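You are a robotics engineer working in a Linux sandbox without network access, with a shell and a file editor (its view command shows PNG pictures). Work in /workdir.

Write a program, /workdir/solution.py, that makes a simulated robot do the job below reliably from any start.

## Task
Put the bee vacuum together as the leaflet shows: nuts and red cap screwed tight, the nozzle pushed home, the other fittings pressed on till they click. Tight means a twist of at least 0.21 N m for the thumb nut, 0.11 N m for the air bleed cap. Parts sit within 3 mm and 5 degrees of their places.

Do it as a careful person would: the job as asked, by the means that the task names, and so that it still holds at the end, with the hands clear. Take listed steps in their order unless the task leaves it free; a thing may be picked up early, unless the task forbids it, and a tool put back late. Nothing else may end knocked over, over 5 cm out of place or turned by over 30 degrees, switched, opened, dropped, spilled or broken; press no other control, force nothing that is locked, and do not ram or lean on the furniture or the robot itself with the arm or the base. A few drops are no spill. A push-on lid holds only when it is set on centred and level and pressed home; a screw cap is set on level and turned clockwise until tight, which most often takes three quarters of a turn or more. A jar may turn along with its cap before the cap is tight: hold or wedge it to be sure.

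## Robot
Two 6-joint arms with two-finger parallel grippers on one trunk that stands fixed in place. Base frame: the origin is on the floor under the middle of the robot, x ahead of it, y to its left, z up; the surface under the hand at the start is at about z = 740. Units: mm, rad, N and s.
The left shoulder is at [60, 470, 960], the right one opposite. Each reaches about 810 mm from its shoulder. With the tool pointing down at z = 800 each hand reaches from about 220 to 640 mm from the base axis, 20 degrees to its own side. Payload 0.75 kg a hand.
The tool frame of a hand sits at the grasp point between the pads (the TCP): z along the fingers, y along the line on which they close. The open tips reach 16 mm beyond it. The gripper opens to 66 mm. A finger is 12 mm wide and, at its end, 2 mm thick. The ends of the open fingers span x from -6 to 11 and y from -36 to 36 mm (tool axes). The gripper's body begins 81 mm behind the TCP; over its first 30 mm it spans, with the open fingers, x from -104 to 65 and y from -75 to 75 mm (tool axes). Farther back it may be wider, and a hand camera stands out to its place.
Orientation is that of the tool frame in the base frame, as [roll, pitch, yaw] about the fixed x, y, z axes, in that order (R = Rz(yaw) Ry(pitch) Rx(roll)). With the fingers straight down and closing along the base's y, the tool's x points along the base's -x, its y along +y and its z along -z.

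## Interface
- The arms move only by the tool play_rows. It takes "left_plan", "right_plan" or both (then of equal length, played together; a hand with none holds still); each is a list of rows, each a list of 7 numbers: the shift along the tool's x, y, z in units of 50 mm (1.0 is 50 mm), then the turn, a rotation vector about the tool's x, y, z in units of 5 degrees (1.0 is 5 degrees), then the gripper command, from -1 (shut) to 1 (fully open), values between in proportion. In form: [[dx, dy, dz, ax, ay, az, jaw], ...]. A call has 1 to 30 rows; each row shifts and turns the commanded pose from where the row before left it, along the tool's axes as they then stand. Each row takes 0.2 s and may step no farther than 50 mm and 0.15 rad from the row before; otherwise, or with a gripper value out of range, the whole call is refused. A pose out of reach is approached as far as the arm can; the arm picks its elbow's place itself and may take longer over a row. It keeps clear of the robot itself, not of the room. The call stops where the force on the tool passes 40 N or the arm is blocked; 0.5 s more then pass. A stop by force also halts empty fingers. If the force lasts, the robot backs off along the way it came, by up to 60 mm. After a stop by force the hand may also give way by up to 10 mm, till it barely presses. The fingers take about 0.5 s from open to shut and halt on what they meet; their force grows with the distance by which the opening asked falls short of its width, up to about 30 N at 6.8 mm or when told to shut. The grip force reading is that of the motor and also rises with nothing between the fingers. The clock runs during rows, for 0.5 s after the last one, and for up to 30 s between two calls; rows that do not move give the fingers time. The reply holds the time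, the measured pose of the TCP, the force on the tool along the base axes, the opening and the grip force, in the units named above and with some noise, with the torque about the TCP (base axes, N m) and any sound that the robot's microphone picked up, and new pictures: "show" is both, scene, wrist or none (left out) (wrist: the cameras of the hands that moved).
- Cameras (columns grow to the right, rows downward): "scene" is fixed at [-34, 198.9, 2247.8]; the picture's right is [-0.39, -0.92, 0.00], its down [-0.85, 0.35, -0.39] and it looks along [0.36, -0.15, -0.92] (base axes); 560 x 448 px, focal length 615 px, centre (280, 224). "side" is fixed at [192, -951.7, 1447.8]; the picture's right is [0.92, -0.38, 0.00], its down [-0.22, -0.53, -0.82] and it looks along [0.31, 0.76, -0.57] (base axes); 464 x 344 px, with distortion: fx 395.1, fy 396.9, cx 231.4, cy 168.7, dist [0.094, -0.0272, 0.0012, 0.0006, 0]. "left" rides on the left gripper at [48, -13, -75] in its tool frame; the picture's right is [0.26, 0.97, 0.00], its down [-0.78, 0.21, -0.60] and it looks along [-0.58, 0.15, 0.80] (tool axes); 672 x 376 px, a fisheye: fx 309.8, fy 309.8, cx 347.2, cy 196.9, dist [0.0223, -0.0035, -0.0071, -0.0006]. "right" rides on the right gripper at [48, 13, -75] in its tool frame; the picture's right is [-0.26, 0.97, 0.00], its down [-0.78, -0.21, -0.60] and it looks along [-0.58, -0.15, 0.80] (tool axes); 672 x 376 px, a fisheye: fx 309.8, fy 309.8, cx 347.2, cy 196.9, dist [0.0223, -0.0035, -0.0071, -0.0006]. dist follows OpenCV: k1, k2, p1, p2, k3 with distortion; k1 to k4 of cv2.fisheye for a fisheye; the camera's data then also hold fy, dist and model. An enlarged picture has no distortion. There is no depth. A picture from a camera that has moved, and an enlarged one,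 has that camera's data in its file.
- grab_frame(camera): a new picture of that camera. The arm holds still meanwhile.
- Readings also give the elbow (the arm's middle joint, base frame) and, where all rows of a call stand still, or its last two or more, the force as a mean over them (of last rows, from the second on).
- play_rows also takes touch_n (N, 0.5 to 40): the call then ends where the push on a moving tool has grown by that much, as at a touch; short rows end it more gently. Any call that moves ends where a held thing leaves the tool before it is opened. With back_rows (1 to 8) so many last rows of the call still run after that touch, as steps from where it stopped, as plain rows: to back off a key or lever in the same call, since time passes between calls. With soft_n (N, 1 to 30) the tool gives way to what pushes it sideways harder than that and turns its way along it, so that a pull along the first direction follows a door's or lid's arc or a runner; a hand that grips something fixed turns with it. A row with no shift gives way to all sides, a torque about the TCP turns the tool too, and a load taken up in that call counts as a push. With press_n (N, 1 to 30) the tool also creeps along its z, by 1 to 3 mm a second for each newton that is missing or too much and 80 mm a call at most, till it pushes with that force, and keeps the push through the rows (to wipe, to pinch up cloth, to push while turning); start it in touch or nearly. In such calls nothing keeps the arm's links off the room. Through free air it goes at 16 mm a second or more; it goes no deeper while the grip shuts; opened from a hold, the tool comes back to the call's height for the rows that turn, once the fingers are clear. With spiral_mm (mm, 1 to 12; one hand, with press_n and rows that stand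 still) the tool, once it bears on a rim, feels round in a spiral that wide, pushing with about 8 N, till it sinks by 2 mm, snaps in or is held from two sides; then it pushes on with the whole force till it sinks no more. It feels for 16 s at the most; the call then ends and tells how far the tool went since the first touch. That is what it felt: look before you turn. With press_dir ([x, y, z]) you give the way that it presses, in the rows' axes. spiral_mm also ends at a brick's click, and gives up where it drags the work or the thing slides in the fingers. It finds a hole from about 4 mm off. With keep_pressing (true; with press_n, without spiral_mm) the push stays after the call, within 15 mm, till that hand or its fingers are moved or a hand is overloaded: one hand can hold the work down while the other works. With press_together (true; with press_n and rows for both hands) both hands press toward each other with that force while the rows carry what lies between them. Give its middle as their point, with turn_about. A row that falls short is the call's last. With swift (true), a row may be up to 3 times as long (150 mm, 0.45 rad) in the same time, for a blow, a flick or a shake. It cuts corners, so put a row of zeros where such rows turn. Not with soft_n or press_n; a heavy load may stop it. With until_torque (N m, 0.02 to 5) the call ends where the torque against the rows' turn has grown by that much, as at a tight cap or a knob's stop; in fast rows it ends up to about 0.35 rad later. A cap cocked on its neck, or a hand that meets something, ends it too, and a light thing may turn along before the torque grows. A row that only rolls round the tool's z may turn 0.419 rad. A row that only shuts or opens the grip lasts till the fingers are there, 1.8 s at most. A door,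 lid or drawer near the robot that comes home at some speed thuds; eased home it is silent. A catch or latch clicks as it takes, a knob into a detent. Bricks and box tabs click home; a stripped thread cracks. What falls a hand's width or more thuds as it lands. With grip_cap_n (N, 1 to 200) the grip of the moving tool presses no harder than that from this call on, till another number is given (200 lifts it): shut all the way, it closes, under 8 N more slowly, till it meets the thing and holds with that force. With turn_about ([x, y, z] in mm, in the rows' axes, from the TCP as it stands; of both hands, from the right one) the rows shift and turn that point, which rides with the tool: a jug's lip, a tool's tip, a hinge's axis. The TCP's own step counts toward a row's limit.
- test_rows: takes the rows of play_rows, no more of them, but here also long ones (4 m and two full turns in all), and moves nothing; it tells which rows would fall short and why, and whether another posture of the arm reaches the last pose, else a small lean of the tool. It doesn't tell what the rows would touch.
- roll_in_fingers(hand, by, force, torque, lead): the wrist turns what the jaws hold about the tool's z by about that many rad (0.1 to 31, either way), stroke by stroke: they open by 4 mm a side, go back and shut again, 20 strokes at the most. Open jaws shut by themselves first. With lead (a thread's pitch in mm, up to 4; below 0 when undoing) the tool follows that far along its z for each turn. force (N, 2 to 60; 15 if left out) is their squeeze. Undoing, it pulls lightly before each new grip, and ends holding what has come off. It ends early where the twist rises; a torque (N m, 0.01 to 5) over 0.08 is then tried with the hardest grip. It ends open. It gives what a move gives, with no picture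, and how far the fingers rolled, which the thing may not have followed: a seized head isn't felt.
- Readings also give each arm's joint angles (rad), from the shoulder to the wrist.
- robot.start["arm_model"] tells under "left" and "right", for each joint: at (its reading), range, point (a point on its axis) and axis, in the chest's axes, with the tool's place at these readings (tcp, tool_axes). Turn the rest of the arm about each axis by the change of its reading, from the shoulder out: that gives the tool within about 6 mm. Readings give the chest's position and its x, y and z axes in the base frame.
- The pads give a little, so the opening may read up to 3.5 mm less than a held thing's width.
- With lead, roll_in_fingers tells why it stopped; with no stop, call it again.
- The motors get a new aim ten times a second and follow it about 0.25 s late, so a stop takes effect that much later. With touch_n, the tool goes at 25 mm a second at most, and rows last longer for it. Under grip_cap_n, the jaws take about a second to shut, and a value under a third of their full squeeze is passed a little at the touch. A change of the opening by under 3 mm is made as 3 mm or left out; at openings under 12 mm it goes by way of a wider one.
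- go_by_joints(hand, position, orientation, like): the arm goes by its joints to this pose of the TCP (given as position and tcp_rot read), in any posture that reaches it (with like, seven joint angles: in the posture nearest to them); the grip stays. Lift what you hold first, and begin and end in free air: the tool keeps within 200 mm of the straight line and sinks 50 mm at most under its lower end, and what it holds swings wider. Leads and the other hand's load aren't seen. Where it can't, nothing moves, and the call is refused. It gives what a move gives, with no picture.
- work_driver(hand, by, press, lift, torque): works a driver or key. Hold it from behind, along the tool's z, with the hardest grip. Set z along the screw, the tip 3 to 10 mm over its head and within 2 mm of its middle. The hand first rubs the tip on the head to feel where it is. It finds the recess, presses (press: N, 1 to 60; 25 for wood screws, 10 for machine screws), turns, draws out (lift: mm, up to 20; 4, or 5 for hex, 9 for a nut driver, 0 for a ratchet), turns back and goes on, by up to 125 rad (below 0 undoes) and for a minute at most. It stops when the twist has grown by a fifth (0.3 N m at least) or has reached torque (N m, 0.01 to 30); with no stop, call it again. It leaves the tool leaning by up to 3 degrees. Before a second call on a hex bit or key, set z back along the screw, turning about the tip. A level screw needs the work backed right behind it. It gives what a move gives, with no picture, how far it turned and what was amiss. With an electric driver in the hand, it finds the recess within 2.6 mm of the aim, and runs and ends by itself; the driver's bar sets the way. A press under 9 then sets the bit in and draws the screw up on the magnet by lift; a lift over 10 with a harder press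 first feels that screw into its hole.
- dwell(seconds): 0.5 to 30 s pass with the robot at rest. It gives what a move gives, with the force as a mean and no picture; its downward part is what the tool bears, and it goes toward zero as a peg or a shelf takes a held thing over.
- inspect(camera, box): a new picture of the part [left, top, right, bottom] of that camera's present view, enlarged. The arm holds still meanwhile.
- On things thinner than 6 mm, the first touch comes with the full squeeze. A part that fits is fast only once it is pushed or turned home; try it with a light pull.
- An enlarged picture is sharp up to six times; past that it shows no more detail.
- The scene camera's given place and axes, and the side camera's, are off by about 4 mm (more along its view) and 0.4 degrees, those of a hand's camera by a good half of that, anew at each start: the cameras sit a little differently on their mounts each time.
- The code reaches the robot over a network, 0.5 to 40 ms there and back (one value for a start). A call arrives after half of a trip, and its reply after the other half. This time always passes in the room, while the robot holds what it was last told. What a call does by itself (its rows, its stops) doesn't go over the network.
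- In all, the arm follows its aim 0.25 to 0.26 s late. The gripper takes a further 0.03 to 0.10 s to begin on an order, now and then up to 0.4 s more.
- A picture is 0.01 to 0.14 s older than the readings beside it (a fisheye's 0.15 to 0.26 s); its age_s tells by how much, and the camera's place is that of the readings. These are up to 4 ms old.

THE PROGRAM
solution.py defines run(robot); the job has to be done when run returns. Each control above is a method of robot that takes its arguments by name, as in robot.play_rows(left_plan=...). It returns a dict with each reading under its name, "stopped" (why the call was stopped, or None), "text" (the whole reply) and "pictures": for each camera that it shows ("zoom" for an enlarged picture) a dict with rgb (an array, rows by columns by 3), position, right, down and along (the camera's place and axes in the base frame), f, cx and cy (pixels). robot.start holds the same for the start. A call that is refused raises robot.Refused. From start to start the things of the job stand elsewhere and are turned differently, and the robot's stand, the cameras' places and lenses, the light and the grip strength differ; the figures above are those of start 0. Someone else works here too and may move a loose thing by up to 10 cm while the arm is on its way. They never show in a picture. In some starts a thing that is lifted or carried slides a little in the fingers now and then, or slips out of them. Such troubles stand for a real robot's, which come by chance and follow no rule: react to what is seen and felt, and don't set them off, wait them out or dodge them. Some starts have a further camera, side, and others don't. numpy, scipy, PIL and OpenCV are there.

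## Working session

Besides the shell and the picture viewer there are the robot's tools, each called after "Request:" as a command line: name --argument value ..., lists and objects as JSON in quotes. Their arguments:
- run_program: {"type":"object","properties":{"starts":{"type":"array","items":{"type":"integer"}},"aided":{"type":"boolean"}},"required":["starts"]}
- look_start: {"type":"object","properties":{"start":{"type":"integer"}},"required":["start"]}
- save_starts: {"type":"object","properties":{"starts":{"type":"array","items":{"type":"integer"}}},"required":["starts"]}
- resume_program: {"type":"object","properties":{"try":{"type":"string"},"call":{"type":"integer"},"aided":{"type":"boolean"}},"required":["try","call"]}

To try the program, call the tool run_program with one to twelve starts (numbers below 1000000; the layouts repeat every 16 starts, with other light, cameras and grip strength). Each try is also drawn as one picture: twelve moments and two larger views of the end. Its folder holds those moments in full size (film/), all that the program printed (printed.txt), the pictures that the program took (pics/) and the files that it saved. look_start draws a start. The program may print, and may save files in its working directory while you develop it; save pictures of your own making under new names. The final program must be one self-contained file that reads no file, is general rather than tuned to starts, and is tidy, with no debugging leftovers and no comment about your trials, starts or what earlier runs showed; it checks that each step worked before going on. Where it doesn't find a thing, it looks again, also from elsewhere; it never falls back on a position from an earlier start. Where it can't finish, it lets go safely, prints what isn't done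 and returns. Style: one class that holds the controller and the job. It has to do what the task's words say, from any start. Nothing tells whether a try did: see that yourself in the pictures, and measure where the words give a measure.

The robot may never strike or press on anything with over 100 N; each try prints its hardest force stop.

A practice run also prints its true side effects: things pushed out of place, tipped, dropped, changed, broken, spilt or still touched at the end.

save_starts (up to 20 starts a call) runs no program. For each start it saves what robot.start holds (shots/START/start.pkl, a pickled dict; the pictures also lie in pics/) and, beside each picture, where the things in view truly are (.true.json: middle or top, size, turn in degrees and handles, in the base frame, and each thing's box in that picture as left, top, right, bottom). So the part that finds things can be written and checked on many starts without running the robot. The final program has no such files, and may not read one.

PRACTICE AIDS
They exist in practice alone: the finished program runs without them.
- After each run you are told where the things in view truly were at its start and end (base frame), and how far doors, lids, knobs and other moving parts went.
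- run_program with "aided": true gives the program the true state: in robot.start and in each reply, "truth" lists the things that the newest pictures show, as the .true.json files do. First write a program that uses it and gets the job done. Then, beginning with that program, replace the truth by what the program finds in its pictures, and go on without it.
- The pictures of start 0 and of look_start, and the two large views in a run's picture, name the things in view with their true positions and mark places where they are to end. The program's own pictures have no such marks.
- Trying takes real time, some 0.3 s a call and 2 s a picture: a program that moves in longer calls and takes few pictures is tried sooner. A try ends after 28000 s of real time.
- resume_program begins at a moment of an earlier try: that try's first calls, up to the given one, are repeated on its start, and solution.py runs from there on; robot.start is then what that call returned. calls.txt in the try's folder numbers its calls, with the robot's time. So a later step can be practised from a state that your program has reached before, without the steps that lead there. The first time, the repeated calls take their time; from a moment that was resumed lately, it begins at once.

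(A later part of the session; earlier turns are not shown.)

```bash
cd /workdir && ls && wc -l src/*.py && cat src/a_geometry.py src/b_models.py
```

```text
__pycache__
an7.py
an8.py
an_err.py
an_err2.py
an_err3.py
an_hyst.py
bundle.py
dev.py
devlib.py
dry.py
err0.pkl
err12.pkl
err20.pkl
err7.pkl
fitlib.py
laymap.py
m_finger.py
m_parts.py
m_plate.py
mont.py
mounts.pkl
off.py
ov
pics
plate.pkl
runs
shots
showlog.py
solution.py
src
start0
t1.py
v
  148 src/a_geometry.py
  154 src/b_models.py
  174 src/c_vision.py
   92 src/d_space.py
   35 src/e_parts.py
  373 src/f_control.py
  252 src/g_handling.py
   66 src/h_screwing.py
 1294 total
"""Assembles the bee vacuum with two arms. Lengths are in mm, angles in rad, poses are 4 x 4 matrices."""
import re
from types import SimpleNamespace as Record

import cv2
import numpy as np
from scipy.optimize import least_squares
from scipy.spatial.transform import Rotation

DEG = np.pi / 180
TABLE = 740.0
HANDS = ('left', 'right')
SIDE = {'left': 1, 'right': -1}
OTHER = {'left': 'right', 'right': 'left'}


# ---------------------------------------------------------------- geometry

def pose(rotation=None, position=(0, 0, 0)):
    result = np.eye(4)
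    if rotation is not None:
        result[:3, :3] = rotation
    result[:3, 3] = position
    return result


def inv(T):
    return pose(T[:3, :3].T, -T[:3, :3].T @ T[:3, 3])


def rot(x=0.0, y=0.0, z=0.0):
    return cv2.Rodrigues(np.array([x, y, z], float))[0]


def rotvec(rotation):
    return Rotation.from_matrix(rotation).as_rotvec()


def at(x=0.0, y=0.0, z=0.0, yaw=0.0):
    return pose(rot(z=yaw), (x, y, z))


def step(vector):
    """The pose given by a shift and a rotation vector."""
    return pose(rot(*vector[3:]), vector[:3])


def gap(A, B):
    """Shift and rotation vector that lead from pose A to pose B, in A's axes."""
    return np.r_[A[:3, :3].T @ (B[:3, 3] - A[:3, 3]), rotvec(A[:3, :3].T @ B[:3, :3])]


def apply(T, points):
    return np.asarray(points, float) @ T[:3, :3].T + T[:3, 3]


def norm(vector):
    return float(np.linalg.norm(vector))


def wrap(angle):
    return (angle + np.pi) % (2 * np.pi) - np.pi


def yaw_of(T):
    return np.arctan2(T[1, 0] - T[0, 1], T[0, 0] + T[1, 1])


def lean_of(T):
    return np.arccos(np.clip(T[2, 2], -1, 1))


def raised(T, height):
    return at(z=height) @ T


def upright(T, z=None):
    return at(T[0, 3], T[1, 3], T[2, 3] if z is None else z, yaw_of(T))


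def down(heading=0.0, tilt=0.0):
    """Tool axes with the fingers down, the camera looking along heading, the tips leaning that way by tilt."""
    return rot(z=heading) @ rot(y=np.pi - tilt)


# ---------------------------------------------------------------- the arms

UPPER_ARM = np.array([59.5, 0, 300.0])
FOREARM = 300.0
WRIST_TO_TCP = 199.8
EASY_REACH = 590.0  # from the shoulder to the wrist
JOINT_LOW = np.array([-3.05, -1.81, 0.33, -1.9, 0.2, -3.05])
JOINT_HIGH = np.array([3.05, 1.22, 3.1, 1.9, 2.19, 3.05])


def shoulder(hand):
    return np.array([60.0, 470.0 * SIDE[hand], 960.0])


def chain(hand, q):
    """Tool pose at the joint angles q, with each joint's axis and a point on it."""
    waist = rot(z=q[0])
    elbow = shoulder(hand) + waist @ rot(y=q[1]) @ UPPER_ARM
    forearm = waist @ rot(y=q[1] + q[2])
    wrist = elbow + FOREARM * forearm[:, 2]
    rolled = forearm @ rot(z=q[3])
    tool = rolled @ rot(y=q[4]) @ rot(z=q[5])
    axes = np.array([waist[:, 2], waist[:, 1], waist[:, 1], forearm[:, 2], rolled[:, 1], tool[:, 2]])
    points = np.array([shoulder(hand), shoulder(hand), elbow, wrist, wrist, wrist])
    return pose(tool, wrist + WRIST_TO_TCP * tool[:, 2]), axes, points


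def forward(hand, q):
    return chain(hand, q)[0]


def levers(hand, q, behind=0.0):
    """Shift of a point of the tool's axis per rad of each joint."""
    T, axes, points = chain(hand, q)
    return np.cross(axes, T[:3, 3] - behind * T[:3, 2] - points)


def joints(hand, T):
    """Joint angles for a tool pose, elbow up; a pose out of reach gives a straight arm."""
    wrist = T[:3, 3] - WRIST_TO_TCP * T[:3, 2] - shoulder(hand)
    upper, offset = norm(UPPER_ARM), np.arctan2(UPPER_ARM[0], UPPER_ARM[2])
    bend = np.arccos(np.clip((wrist @ wrist - upper ** 2 - FOREARM ** 2) / (2 * upper * FOREARM), -1, 1))
    waist = np.arctan2(wrist[1], wrist[0])
    lift = (np.arctan2(np.hypot(*wrist[:2]), wrist[2]) - offset
            - np.arctan2(FOREARM * np.sin(bend), upper + FOREARM * np.cos(bend)))
    R = (rot(z=waist) @ rot(y=lift + bend + offset)).T @ T[:3, :3]
    return np.array([waist, lift, bend + offset, np.arctan2(R[1, 2], R[0, 2]), np.arccos(np.clip(R[2, 2], -1, 1)),
                     np.arctan2(R[2, 1], -R[2, 0])])


def room_in_joints(q):
    return float(np.min(np.minimum(q - JOINT_LOW, JOINT_HIGH - q)))


def play(hand, q):
    """Middle and half width of the band by which each joint stays behind its aim."""
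    load = levers(hand, q, 110)[1, 2] / 400
    middle = np.array([0, 0.93 * load, -0.42, 0, 0, 0])
    half = np.array([0.1, 0.65 * abs(load) + 0.01, 0.3, 0.1, 0.12, 0.18])
    return middle * DEG, half * DEG


GIVE = np.array([0.16, 0.16, 0.2, 0.4, 0.4, 0.8]) * DEG / 1000  # rad per N mm


# ---------------------------------------------------------------- edge models of the parts

ORIGIN = np.eye(4)


def circle(r, z, frame=ORIGIN, count=40, span=(0, 360)):
    a = (span[0] + (np.arange(count) + 0.5) / count * (span[1] - span[0])) * DEG
    points = np.c_[r * np.cos(a), r * np.sin(a), np.full(count, z)]
    return 'edges', (apply(frame, points), np.c_[-np.sin(a), np.cos(a), 0 * a] @ frame[:3, :3].T)


def line(p, q, frame=ORIGIN, count=10):
    p, q = apply(frame, [p, q])
    share = (np.arange(count)[:, None] + 1) / (count + 1)
    return 'edges', (p + share * (q - p), np.tile((q - p) / norm(q - p), (count, 1)))


def flank(r0, z0, r1, z1, frame=ORIGIN, count=8):
    """The two outlines of a cone, which depend on the point of view."""
    return 'flanks', (r0, z0, r1, z1, frame, count)


def tube(outer, inner, z0, z1, frame=ORIGIN):
    return 'tubes', (outer, inner, z0, z1, inv(frame))


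def solid(planes, frame=ORIGIN):
    """The convex body of all points p with plane[:3] . p < plane[3]."""
    planes = np.array(planes, float)
    normals = planes[:, :3] @ frame[:3, :3].T
    return 'solids', (normals, planes[:, 3] + normals @ frame[:3, 3])


def block(low, high, frame=ORIGIN):
    return solid(np.r_[np.c_[np.eye(3), high], -np.c_[np.eye(3), low]], frame)


def turned(*profile, bore=0.0):
    """Edges and body of a part of revolution, from (radius, height) pairs going up."""
    pieces = [circle(r, z, count=67) for r, z in profile]
    for (r0, z0), (r1, z1) in zip(profile, profile[1:]):
        if z1 > z0:
            pieces.append(tube(min(r0, r1), bore, z0, z1))
        if z1 > z0 + 3.5:
            pieces.append(flank(r0, z0, r1, z1))
    return pieces


def model(pieces, rough=0.08):
    """rough: by how much facets or ribs depart from the edges."""
    shape = Record(rough=rough, **{kind: [data for name, data in pieces if name == kind]
                                   for kind in ('edges', 'flanks', 'tubes', 'solids')})
    shape.points = np.vstack([points for points, _ in shape.edges])
    shape.low, shape.high = shape.points.min(0), shape.points.max(0)
    return shape


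LUGS = [at(yaw=angle * DEG) @ at(98) for angle in (90, 200, 340)]
BETWEEN_LUGS = ((100, 190), (210, 330), (350, 440))
MOTOR_SEAT = at(-44, 24)
BLEED_NECK = at(0, -57)
BATTERY_BAY = at(49, 20)
ELBOW_TUBE = pose(rot(x=np.pi / 2), (0, 0, 55))


def can_model():
    pieces = [tube(75, 72, 0, 120), tube(83, 72, 108.5, 114), tube(75, 0, 0, 3), circle(75, 0), flank(75, 0, 75, 100),
              circle(75, 120), circle(72, 120, count=60), circle(60, 20)]
    pieces += [circle(83, z, count=20, span=span) for span in BETWEEN_LUGS for z in (108.5, 114)]
    for lug in LUGS:
        pieces += [block((-20, -11, 107), (11, 11, 112.5), lug), line((11, -11, 112.5), (11, 11, 112.5), lug, 6),
                   tube(3, 0, 112.5, 134, lug), flank(3, 112.5, 3, 133, lug, 5), circle(2, 136, lug, 8)]
        pieces += [line((-15, y, 112.5), (11, y, 112.5), lug, 6) for y in (-11, 11)]
    return model(pieces)


def plate_model():
    seat, neck = MOTOR_SEAT, BLEED_NECK
    pieces = [tube(83, 0, 0, 5), tube(82, 0, 0, 6),
              tube(15, 12, 6, 25), circle(13.8, 26, count=24), circle(11.9, 26), circle(15, 6, count=24),
              tube(24, 20, 6, 12.8, seat), tube(22.8, 21.2, 6, 14, seat), circle(24, 6, seat), circle(20, 6, seat),
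              circle(23.3, 13.5, seat, 24), circle(4, 6, seat, 8),
              tube(11, 7, 6, 15.5, neck), circle(9.5, 17, neck, 14), circle(6.9, 17, neck, 20)]
    pieces += [circle(4, 6, seat @ at(yaw=k * 60 * DEG) @ at(12), 8) for k in range(6)]
    pieces += [circle(r, z, count=20, span=span) for span in BETWEEN_LUGS for r, z in ((82, 6), (83, 5))]
    for lug in LUGS:
        pieces += [circle(12, 6, lug, 14, (-86, 86)), circle(12, 0, lug, 8, (-86, 86)), tube(12, 0, 0, 6, lug),
                   block((-18, -11, 0), (0, 11, 6), lug)]
        pieces += [line((-16, y, 6), (-4, y, 6), lug, 4) for y in (-11, 11)]
    for bay in (BATTERY_BAY, BATTERY_BAY @ at(yaw=np.pi)):
        pieces += [block((15.5, -26.5, 6), (18.5, 26.5, 16), bay), block((-18.5, 23.5, 6), (18.5, 26.5, 16), bay)]
        for x, y, z in ((18.5, 26.5, 6), (18.5, 26.5, 18), (15.5, 23.5, 6)):
            pieces += [line((x, -y, z), (x, y, z), bay, 8), line((-x, y, z), (x, y, z), bay, 6)]
    return model(pieces)


def battery_model():
    pieces = [block((-15, -23, 0), (15, 23, 16.4)), block((-14.5, -22.5, 0), (14.5, 22.5, 49))]
    for frame in (ORIGIN, at(yaw=np.pi)):
        for x, y, z in ((15, 23, 0), (15, 23, 16.4), (14.5, 22.5, 49)):
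            pieces += [line((x, -y, z), (x, y, z), frame, 14), line((-x, y, z), (x, y, z), frame)]
        for y in (-1, 1):
            pieces += [line((15, 23 * y, 0), (15, 23 * y, 16), frame, 4), line((14.4, 22.5 * y, 16), (14.4, 22.5 * y, 49), frame)]
    return model(pieces, 0.2)


def elbow_model():
    pieces = [circle(18.5, 0), circle(18.5, 23, count=24), circle(15.2, 0, count=20), flank(18.5, 0, 18.5, 23, count=10),
              tube(18.5, 15.2, 0, 23.5), tube(14, 0, 21, 40), flank(14, 27, 14, 40, count=4)]
    for angle in (np.arange(6) + 0.5) * 15 * DEG:
        frame = pose(rot(x=angle), (0, -15 * (1 - np.cos(angle)), 40 + 15 * np.sin(angle)))
        pieces += [tube(14, 0, -3.5, 3.5, frame), flank(14, -2, 14, 2, frame, 1)]
    return model(pieces + [tube(14, 0, 15, 75, ELBOW_TUBE), flank(14, 15, 14, 75, ELBOW_TUBE, 12),
                           circle(14, 75, ELBOW_TUBE)])


def finger_corners(opening, back):
    """Corners of both fingers' cross-sections at a distance back from the tips."""
    return [(x, side * (opening / 2 + y), 16 - back) for side in (1, -1)
            for x in (-1.5 - 0.342 * back, 8.5 + 0.202 * back) for y in (0.091 * back, 1.67 + 0.429 * back)]


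def finger_model(opening):
    tip, middle, far = (np.reshape(finger_corners(opening, back), (2, 4, 3)) for back in (0, 25, 30))
    pieces = []
    for k, side in enumerate((1, -1)):
        pieces += [line(tip[k, 2], tip[k, 0], count=8), line(tip[k, 0], far[k, 0], count=20),
                   line(tip[k, 3], middle[k, 3], count=20), line(tip[k, 2], tip[k, 3], count=2),
                   solid([(0, 0, 1, 16), (0, 0, -1, 90), (1, 0, 0.202, 11.7), (-1, 0, 0.342, 7),
                          (0, -side, 0, -opening / 2), (0, side, 0.429, opening / 2 + 8.5)])]
    return model(pieces, 0.02)


SHAPES = {
    'can': can_model(),
    'cage': model([tube(50, 48, 86, 100), circle(50, 100, count=60), circle(48, 100, count=60), circle(49.5, 0),
                   circle(50, 86), flank(50, 5, 50, 100), tube(50, 48, 0, 86), tube(49, 0, 0, 3)]),
    'cage top': model(turned((50, 6), (50, 9), bore=11.85) + turned((15, 9), (15, 22), bore=11.85) + [circle(11.85, 22)]),
    'ring': model([tube(83.5, 75.5, 0, 8)] + [circle(r, z, count=120) for r in (83.5, 75.5) for z in (0, 8)]),
    'plate': plate_model(),
    'nut': model(turned((13.72, 5), (13.72, 16), bore=3.26) + [circle(3.26, 16, count=16)], 0.3),
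    'cap': model(turned((14.3, 0), (14.3, 15.1)), 0.25),
    'filter': model(turned((19.5, 1.5), (19.5, 16.5)) + [circle(18, 0), circle(18, 18), tube(18, 0, 0, 18)], 0.15),
    'motor': model(turned((27, 0), (27, 33.3), (27, 45.7)) + [tube(27, 0, 45, 62), tube(25, 0, 62, 64.7), tube(17.5, 0, 64, 75)]
                   + [flank(27, 46, 27, 62), circle(26.2, 63.3, count=30), circle(17.2, 74.6, count=24)]
                   + [circle(r + d, 75.2, count=16) for r in (3.5, 7.5, 11.5) for d in (-0.7, 0.7)], 0.15),
    'battery': battery_model(),
    'muffler': model(turned((22.5, 0), (22.5, 22), (19, 26)), 0.15),
    'elbow': elbow_model(),
    'nozzle': model([circle(17, 0), flank(17, 0, 17, 60), flank(17, 60, 11, 90), circle(11, 90),
                     circle(8.7, 90, count=20), tube(17, 8.7, 0, 60), tube(11, 8.7, 60, 90)]),
}
```

```bash
cd /workdir && cat src/c_vision.py src/d_space.py src/e_parts.py
```

```text
# ---------------------------------------------------------------- fitting models to pictures

def camera_pose(picture):
    axes = np.c_[picture['right'], picture['down'], picture['along']]
    return pose(Rotation.from_matrix(axes).as_matrix(), picture['position'])


def make_view(picture, camera):
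    """A picture without distortion, taken from the given camera pose."""
    rgb = np.asarray(picture['rgb'])
    return Record(rgb=rgb, image=np.log(cv2.GaussianBlur(rgb.astype(np.float32), (0, 0), 0.8) + 25), f=picture['f'],
                  centre=np.array([picture['cx'], picture['cy']]) - 0.5, camera=camera, ridges=None)


def pixels(view, points):
    """Where points, given in the camera's axes, lie in the picture."""
    return view.centre + view.f * points[..., :2] / np.maximum(points[..., 2:], 1)


def in_picture(view, uv, margin=3):
    return np.all((uv > margin) & (uv < np.array(view.image.shape[1::-1]) - 1 - margin), axis=-1)


def outline(shape, eye):
    """Points and directions of a shape's edges as seen from eye, and which of them exist from there."""
    points, tangents = [p for p, _ in shape.edges], [t for _, t in shape.edges]
    exists = [np.ones(len(p), bool) for p in points]
    for r0, z0, r1, z1, frame, count in shape.flanks:
        x, y, z = apply(inv(frame), eye)
        cosine = (r0 + (r1 - r0) / (z1 - z0) * (z - z0)) / max(np.hypot(x, y), 1e-6)
        for side in (1, -1):
            a = np.arctan2(y, x) + side * np.arccos(np.clip(cosine, -1, 1))
            p, t = line((r0 * np.cos(a), r0 * np.sin(a), z0), (r1 * np.cos(a), r1 * np.sin(a), z1), frame, count)[1]
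            points.append(p)
            tangents.append(t)
            exists.append(np.full(count, abs(cosine) < 0.95))
    return np.vstack(points), np.vstack(tangents), np.concatenate(exists)


def hidden_by(shape, points, eye, margin=0.25):
    """Which of the points the shape's bodies hide from eye; all in the shape's axes."""
    hidden = np.zeros(len(points), bool)
    for outer, inner, z0, z1, frame in shape.tubes:
        p = apply(frame, points)
        ray = apply(frame, eye) - p
        rise = np.where(abs(ray[:, 2]) < 1e-6, 1e-6, ray[:, 2])
        a, b = (z0 + margin - p[:, 2]) / rise, (z1 - margin - p[:, 2]) / rise
        enter, leave = np.maximum(np.minimum(a, b), 0), np.minimum(np.maximum(a, b), 1)
        nearest = np.clip(-(p[:, :2] * ray[:, :2]).sum(1) / ((ray[:, :2] ** 2).sum(1) + 1e-9), enter, leave)
        r = [np.hypot(*(p[:, :2] + t[:, None] * ray[:, :2]).T) for t in (enter, leave, nearest)]
        hidden |= (leave > enter) & (r[2] < outer - margin) & (np.maximum(r[0], r[1]) > inner + margin)
    for normals, limits in shape.solids:
        slope = (eye - points) @ normals.T
        slope = np.where(abs(slope) < 1e-6, 1e-6, slope)
        t = (limits - margin - points @ normals.T) / slope
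        hidden |= np.where(slope < 0, t, 0).max(1, initial=0) < np.where(slope > 0, t, 1).min(1, initial=1)
    return hidden


def visible_edges(view, shape, T, blockers=()):
    """The edge points of a shape at pose T that the view shows, with their pixels and normals there."""
    seen = inv(view.camera) @ T
    eye = inv(seen)[:3, 3]
    points, tangents, shown = outline(shape, eye)
    local = apply(seen, points)
    uv = pixels(view, local)
    shown &= (local[:, 2] > 10) & in_picture(view, uv) & ~hidden_by(shape, points, eye)
    for other, place in blockers:
        shown &= ~hidden_by(other, apply(inv(place) @ T, points), apply(inv(place), view.camera[:3, 3]), -0.3)
    along = pixels(view, local + 0.1 * tangents @ seen[:3, :3].T) - uv
    along /= np.linalg.norm(along, axis=1)[:, None] + 1e-9
    return points[shown], uv[shown], np.c_[-along[:, 1], along[:, 0]][shown]


def nearest_edges(view, uv, normals, reach):
    """Signed distance from each pixel to the picture's edge along its normal, and that edge's weight."""
    steps = np.arange(-int(reach) - 3, int(reach) + 4)
    profile = 0
    for aside in (-2, 0, 2):
        spots = uv[:, None] + steps[:, None] * normals[:, None] + aside * normals[:, None, ::-1] * (1, -1)
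        profile = profile + cv2.remap(view.image, spots.astype(np.float32), None, cv2.INTER_LINEAR,
                                      borderMode=cv2.BORDER_REPLICATE) / 3
    slope = np.linalg.norm(profile[:, 2:] - profile[:, :-2], axis=2)
    middle = slope[:, 1:-1]
    peaks = (middle >= slope[:, :-2]) & (middle > slope[:, 2:]) & (middle > 0.045)
    score = peaks * np.sqrt(np.minimum(middle, 0.5)) * np.exp(-0.5 * (steps[2:-2] / (0.6 * reach)) ** 2)
    best, rows = score.argmax(1) + 1, np.arange(len(uv))
    before, top, after = slope[rows, best - 1], slope[rows, best], slope[rows, best + 1]
    shift = np.clip(0.5 * (before - after) / np.minimum(before - 2 * top + after, -1e-6), -0.5, 0.5)
    return steps[1:-1][best] + shift, np.where(score.max(1) > 0, np.minimum(top / 0.15, 1), 0)


def ridge_maps(view):
    """Edge strength of the half-size picture for eight directions."""
    if view.ridges is None:
        small = cv2.resize(view.image, None, fx=0.5, fy=0.5, interpolation=cv2.INTER_AREA)
        gx, gy = cv2.Sobel(small, -1, 1, 0) / 4, cv2.Sobel(small, -1, 0, 1) / 4
        xx, xy, yy = (gx * gx).sum(2), (gx * gy).sum(2), (gy * gy).sum(2)
        strength = np.sqrt(xx + yy) + 1e-6
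        view.ridges = [(np.minimum(strength / 0.35, 1) * ((xx * c * c + 2 * xy * c * s + yy * s * s) / strength ** 2) ** 4)
                       .astype(np.float32) for c, s in zip(np.cos(np.arange(8) * np.pi / 8), np.sin(np.arange(8) * np.pi / 8))]
    return view.ridges


def shifts(xs, ys, zs=(0,), yaws=(0,)):
    """All combinations of these shifts and turns about z, as poses."""
    x, y, z, yaw = np.array(np.meshgrid(xs, ys, zs, yaws), float).reshape(4, -1)
    result = np.tile(np.eye(4), (len(x), 1, 1))
    result[:, :3, 3] = np.c_[x, y, z]
    result[:, 0, 0] = result[:, 1, 1] = np.cos(yaw)
    result[:, 1, 0], result[:, 0, 1] = np.sin(yaw), -np.sin(yaw)
    return result


def span(half, pitch):
    count = int(np.ceil(half / pitch))
    return np.arange(-count, count + 1) * pitch


def search(view, shape, T, candidates, blockers=(), blur=3):
    """The one among candidate poses near T whose edges agree best with the picture, and its score."""
    points, _, normals = visible_edges(view, shape, T, blockers)
    if len(points) < 8:
        return T, 0.0
    every, blur = 1 + len(points) // 250, int(np.clip(blur / 1.5, 1, 9)) | 1
    points, normals = points[::every], normals[::every]
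    maps = np.array([cv2.GaussianBlur(cv2.dilate(m, np.ones((blur, blur))), (0, 0), 0.5 + blur / 2) for m in ridge_maps(view)])
    direction = np.round(np.arctan2(normals[:, 1], normals[:, 0]) / (np.pi / 8)).astype(int) % 8
    scores = []
    for first in range(0, len(candidates), 1000):
        seen = inv(view.camera) @ candidates[first:first + 1000]
        uv = pixels(view, points @ seen[:, :3, :3].transpose(0, 2, 1) + seen[:, None, :3, 3])
        inside = in_picture(view, uv)
        uv = np.where(inside[..., None], uv / 2, 0).astype(int)
        scores.append(np.where(inside, maps[direction, uv[..., 1], uv[..., 0]], 0.12).mean(1))
    scores = np.concatenate(scores)
    return candidates[scores.argmax()], float(scores.max())


def fit(view, shape, T, doubt, blockers=(), reaches=(12, 8, 5, 3, 2.5), prior=None):
    """Draws a shape's pose onto the picture's edges. doubt: how far, along its own axes, it may be from the prior."""
    prior = T if prior is None else prior
    firmness = np.diag(1 / np.array(doubt, float) ** 2)
    for reach in reaches:
        points, uv, normals = visible_edges(view, shape, T, blockers)
        if len(points) < 8:
            return Record(T=T, share=0.0, count=0, information=np.zeros((6, 6)))
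        rough = shape.rough * view.f / norm(apply(T, points.mean(0)) - view.camera[:3, 3])
        distance, weight = nearest_edges(view, uv, normals, reach + 1.5 * rough)
        wanted = (uv * normals).sum(1) + distance
        for round_ in range(4):
            seen = inv(view.camera) @ T
            local = apply(seen, points)
            miss = wanted - (pixels(view, local) * normals).sum(1)
            pull = view.f / local[:, 2:] * np.c_[normals, -(normals * local[:, :2]).sum(1) / local[:, 2]] @ seen[:3, :3]
            jacobian = np.c_[pull, np.cross(points, pull)]
            trust = weight / (1 + (miss / max(0.6 + 2 * rough, 0.6 * reach / (1 + round_))) ** 2) / 4
            information = jacobian.T @ (jacobian * trust[:, None])
            T = T @ step(np.linalg.solve(information + firmness, jacobian.T @ (trust * miss) + firmness @ gap(T, prior)))
    agree = (abs(miss) < 1.3 + 1.3 * rough) & (weight > 0)
    return Record(T=T, share=float(agree.mean()), count=int(agree.sum()), information=information)


def best_fit(view, shape, T, doubt, blockers=()):
    """Fits from several distances, since edges that lie close together are easily mistaken for one another."""
    ray, best = apply(T, (shape.low + shape.high) / 2) - view.camera[:3, 3], None
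    for nearer, reach in ((0, 6), (0, 14), (0.015, 10), (-0.015, 10), (0.035, 10), (-0.035, 10)):
        found = fit(view, shape, pose(None, -nearer * ray) @ T, doubt, blockers, (reach, reach, 5, 3, 2.5), T)
        best = found if best is None or found.share > best.share + 0.02 else best
        if best.share > 0.88:
            break
    return best


# ---------------------------------------------------------------- room for the hand

HAND_BODY = np.array(
    [(x, y, z) for x in (-35, 0, 35) for y in (-75, -38, 0, 38, 75) for z in (-81, -111)]
    + [(x, y, z) for x, z in ((-60, -105), (-100, -100), (-110, -140)) for y in (-25, 25)]
    + [(x, y, z) for x in (42, 65) for y in (-24, 0, 24) for z in (-68, -90)]
    + [(40 * np.cos(a), 40 * np.sin(a), z) for a in np.arange(6) * 60 * DEG for z in (-160, -215)], float)


def distance_to(shape, points):
    """Distance of each point from the shape's bodies, negative inside."""
    result = np.full(len(points), 1e3)
    for outer, inner, z0, z1, frame in shape.tubes:
        x, y, z = apply(frame, points).T
        r = np.hypot(x, y)
        aside = np.maximum(r - outer, inner - r if inner else -1e3)
        along = np.maximum(z0 - z, z - z1)
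        result = np.minimum(result, np.where((aside > 0) & (along > 0), np.hypot(aside, along), np.maximum(aside, along)))
    for normals, limits in shape.solids:
        result = np.minimum(result, (points @ normals.T - limits).max(1))
    return result


def clearance(points, obstacles):
    """Distance of each point from the nearest of the obstacles, as far as it is under about 40 mm."""
    result = np.full(len(points), 40.0)
    for shape, T in obstacles:
        local = apply(inv(T), points)
        near = np.all((local > shape.low - 40) & (local < shape.high + 40), axis=1)
        if near.any():
            result[near] = np.minimum(result[near], distance_to(shape, local[near]))
    return result


def disc_of(shape, T):
    """Middle and radius of a disc on the table that covers the shape."""
    (x, y), radius = cv2.minEnclosingCircle(apply(T, shape.points)[:, :2].astype(np.float32))
    return x, y, radius


def hand_room(hand, T, opening, obstacles):
    """How much room the hand has at this pose, in mm; under 0 it touches something or is out of reach."""
    q = joints(hand, T)
    if room_in_joints(q) < 0.02:
        return -100.0
    fingers = apply(T, [p for back in (0, 8, 18, 30, 45, 65) for p in finger_corners(opening, back)])
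    body = apply(T, HAND_BODY)
    room = clearance(np.r_[fingers, body], obstacles)
    return min(3 * room[:len(fingers)].min(), room[len(fingers):].min(), body[:, 2].min() - TABLE,
               10 + 200 * room_in_joints(q))


def strain(hand, T):
    """How far the wrist is twisted from its easy posture."""
    q = joints(hand, T)
    return abs(q[3]) + 0.5 * abs(q[5]) + 3 * max(0.0, 0.6 - q[4]) + 3 * max(0.0, 0.7 - q[2])


def between(A, B, share):
    return A @ step(share * gap(A, B))


def eased(length, pace):
    """Shares of a way of this length, row by row, with a gentle start and end."""
    count = max(1, int(np.ceil(1.4 * length / pace + min(2.0, length / 5))))
    t = np.arange(1, count + 1) / count
    return t - 0.4 * np.sin(2 * np.pi * t) / (2 * np.pi) if count > 2 else t


def in_rows(hand, q, aims):
    """These joint angles, with as many put between them as the limits of a row ask for."""
    result = []
    for aim in aims:
        way = gap(forward(hand, q), forward(hand, aim))
        count = int(max(norm(way[:3]) / 45, norm(way[3:]) / 0.135, abs(aim - q).max() / 0.17)) + 1
        result += [q + (aim - q) * k / count for k in range(1, count + 1)]
        q = aim
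    return result


def climb(hand, T, height):
    """Joint angles that lead from pose T up to a height, drawing the hand in where the arm would be stretched."""
    path, rise = [joints(hand, T)], height - T[2, 3]
    for share in eased(abs(rise), 35) if abs(rise) > 1 else []:
        P = raised(T, share * rise)
        wrist = P[:3, 3] - WRIST_TO_TCP * P[:3, 2] - shoulder(hand)
        reach = max(EASY_REACH, norm(T[:3, 3] - WRIST_TO_TCP * T[:3, 2] - shoulder(hand)) - 0.1 * abs(share * rise))
        excess = max(0.0, 1 - np.sqrt(max(reach ** 2 - wrist[2] ** 2, 1e4)) / norm(wrist[:2]))
        path.append(joints(hand, at(*(-excess * wrist[:2])) @ P))
    return [np.clip(q, JOINT_LOW, JOINT_HIGH) for q in path]


# ---------------------------------------------------------------- what is known of each part

STROKE = 5.5  # of the wrist when it turns a nut
WRIST_FRICTION = 0.07  # N m
SURE_SHARE = 0.72
GOOD_SHARE = 0.5  # of a model's edges must be found in a picture


def part(pinch, width, opening, seat, round=True, wall=0.0, wide=False, screwed=False, entry=0.0, tight=0.0):
    """pinch: height at which it is taken; wall: radius of the wall by which it is taken; seat: its place on the can."""
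    return Record(pinch=pinch, width=width, opening=opening, seat=seat, round=round, wall=wall, wide=wide, screwed=screwed,
                  entry=entry, tight=tight)


PLATE_SEAT = at(z=123)
PARTS = {
    'can': part(108, 22, 50, ORIGIN, round=False),
    'cage': part(93, 2, 30, at(z=6), wall=49, wide=True),
    'cage top': part(17, 30, 52, at(z=100)),
    'ring': part(9, 8, 30, at(z=115), wall=79.5, wide=True),
    'plate': part(16, 28, 46, PLATE_SEAT, round=False, wide=True),
    'nut': part(11, 27.4, 48, at(z=129), screwed=True, entry=9, tight=0.21),
    'cap': part(11, 28.6, 48, PLATE_SEAT @ BLEED_NECK @ at(z=6), screwed=True, entry=12, tight=0.11),
    'filter': part(16.5, 39, 58, PLATE_SEAT @ MOTOR_SEAT @ at(z=6)),
    'motor': part(50, 54, 66, PLATE_SEAT @ MOTOR_SEAT @ at(z=6)),
    'battery': part(38, 30, 52, PLATE_SEAT @ BATTERY_BAY @ at(z=6), round=False),
    'muffler': part(14, 45, 64, PLATE_SEAT @ MOTOR_SEAT @ at(z=71)),
    'elbow': part(55, 28, 50, PLATE_SEAT @ at(z=6), round=False),
    'nozzle': part(40, 34, 56, PLATE_SEAT @ at(z=6) @ ELBOW_TUBE @ at(z=50)),
}
PINCH = at(3, 0, 10)  # the point between the pads at which things are taken
LUG_GRASPS = [lug @ pose(down(heading * DEG, tilt * DEG), (3, 0, 110)) @ inv(PINCH)
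              for lug in LUGS for heading, tilt in ((0, 0), (180, 0), (180, 25), (180, 50))]
```

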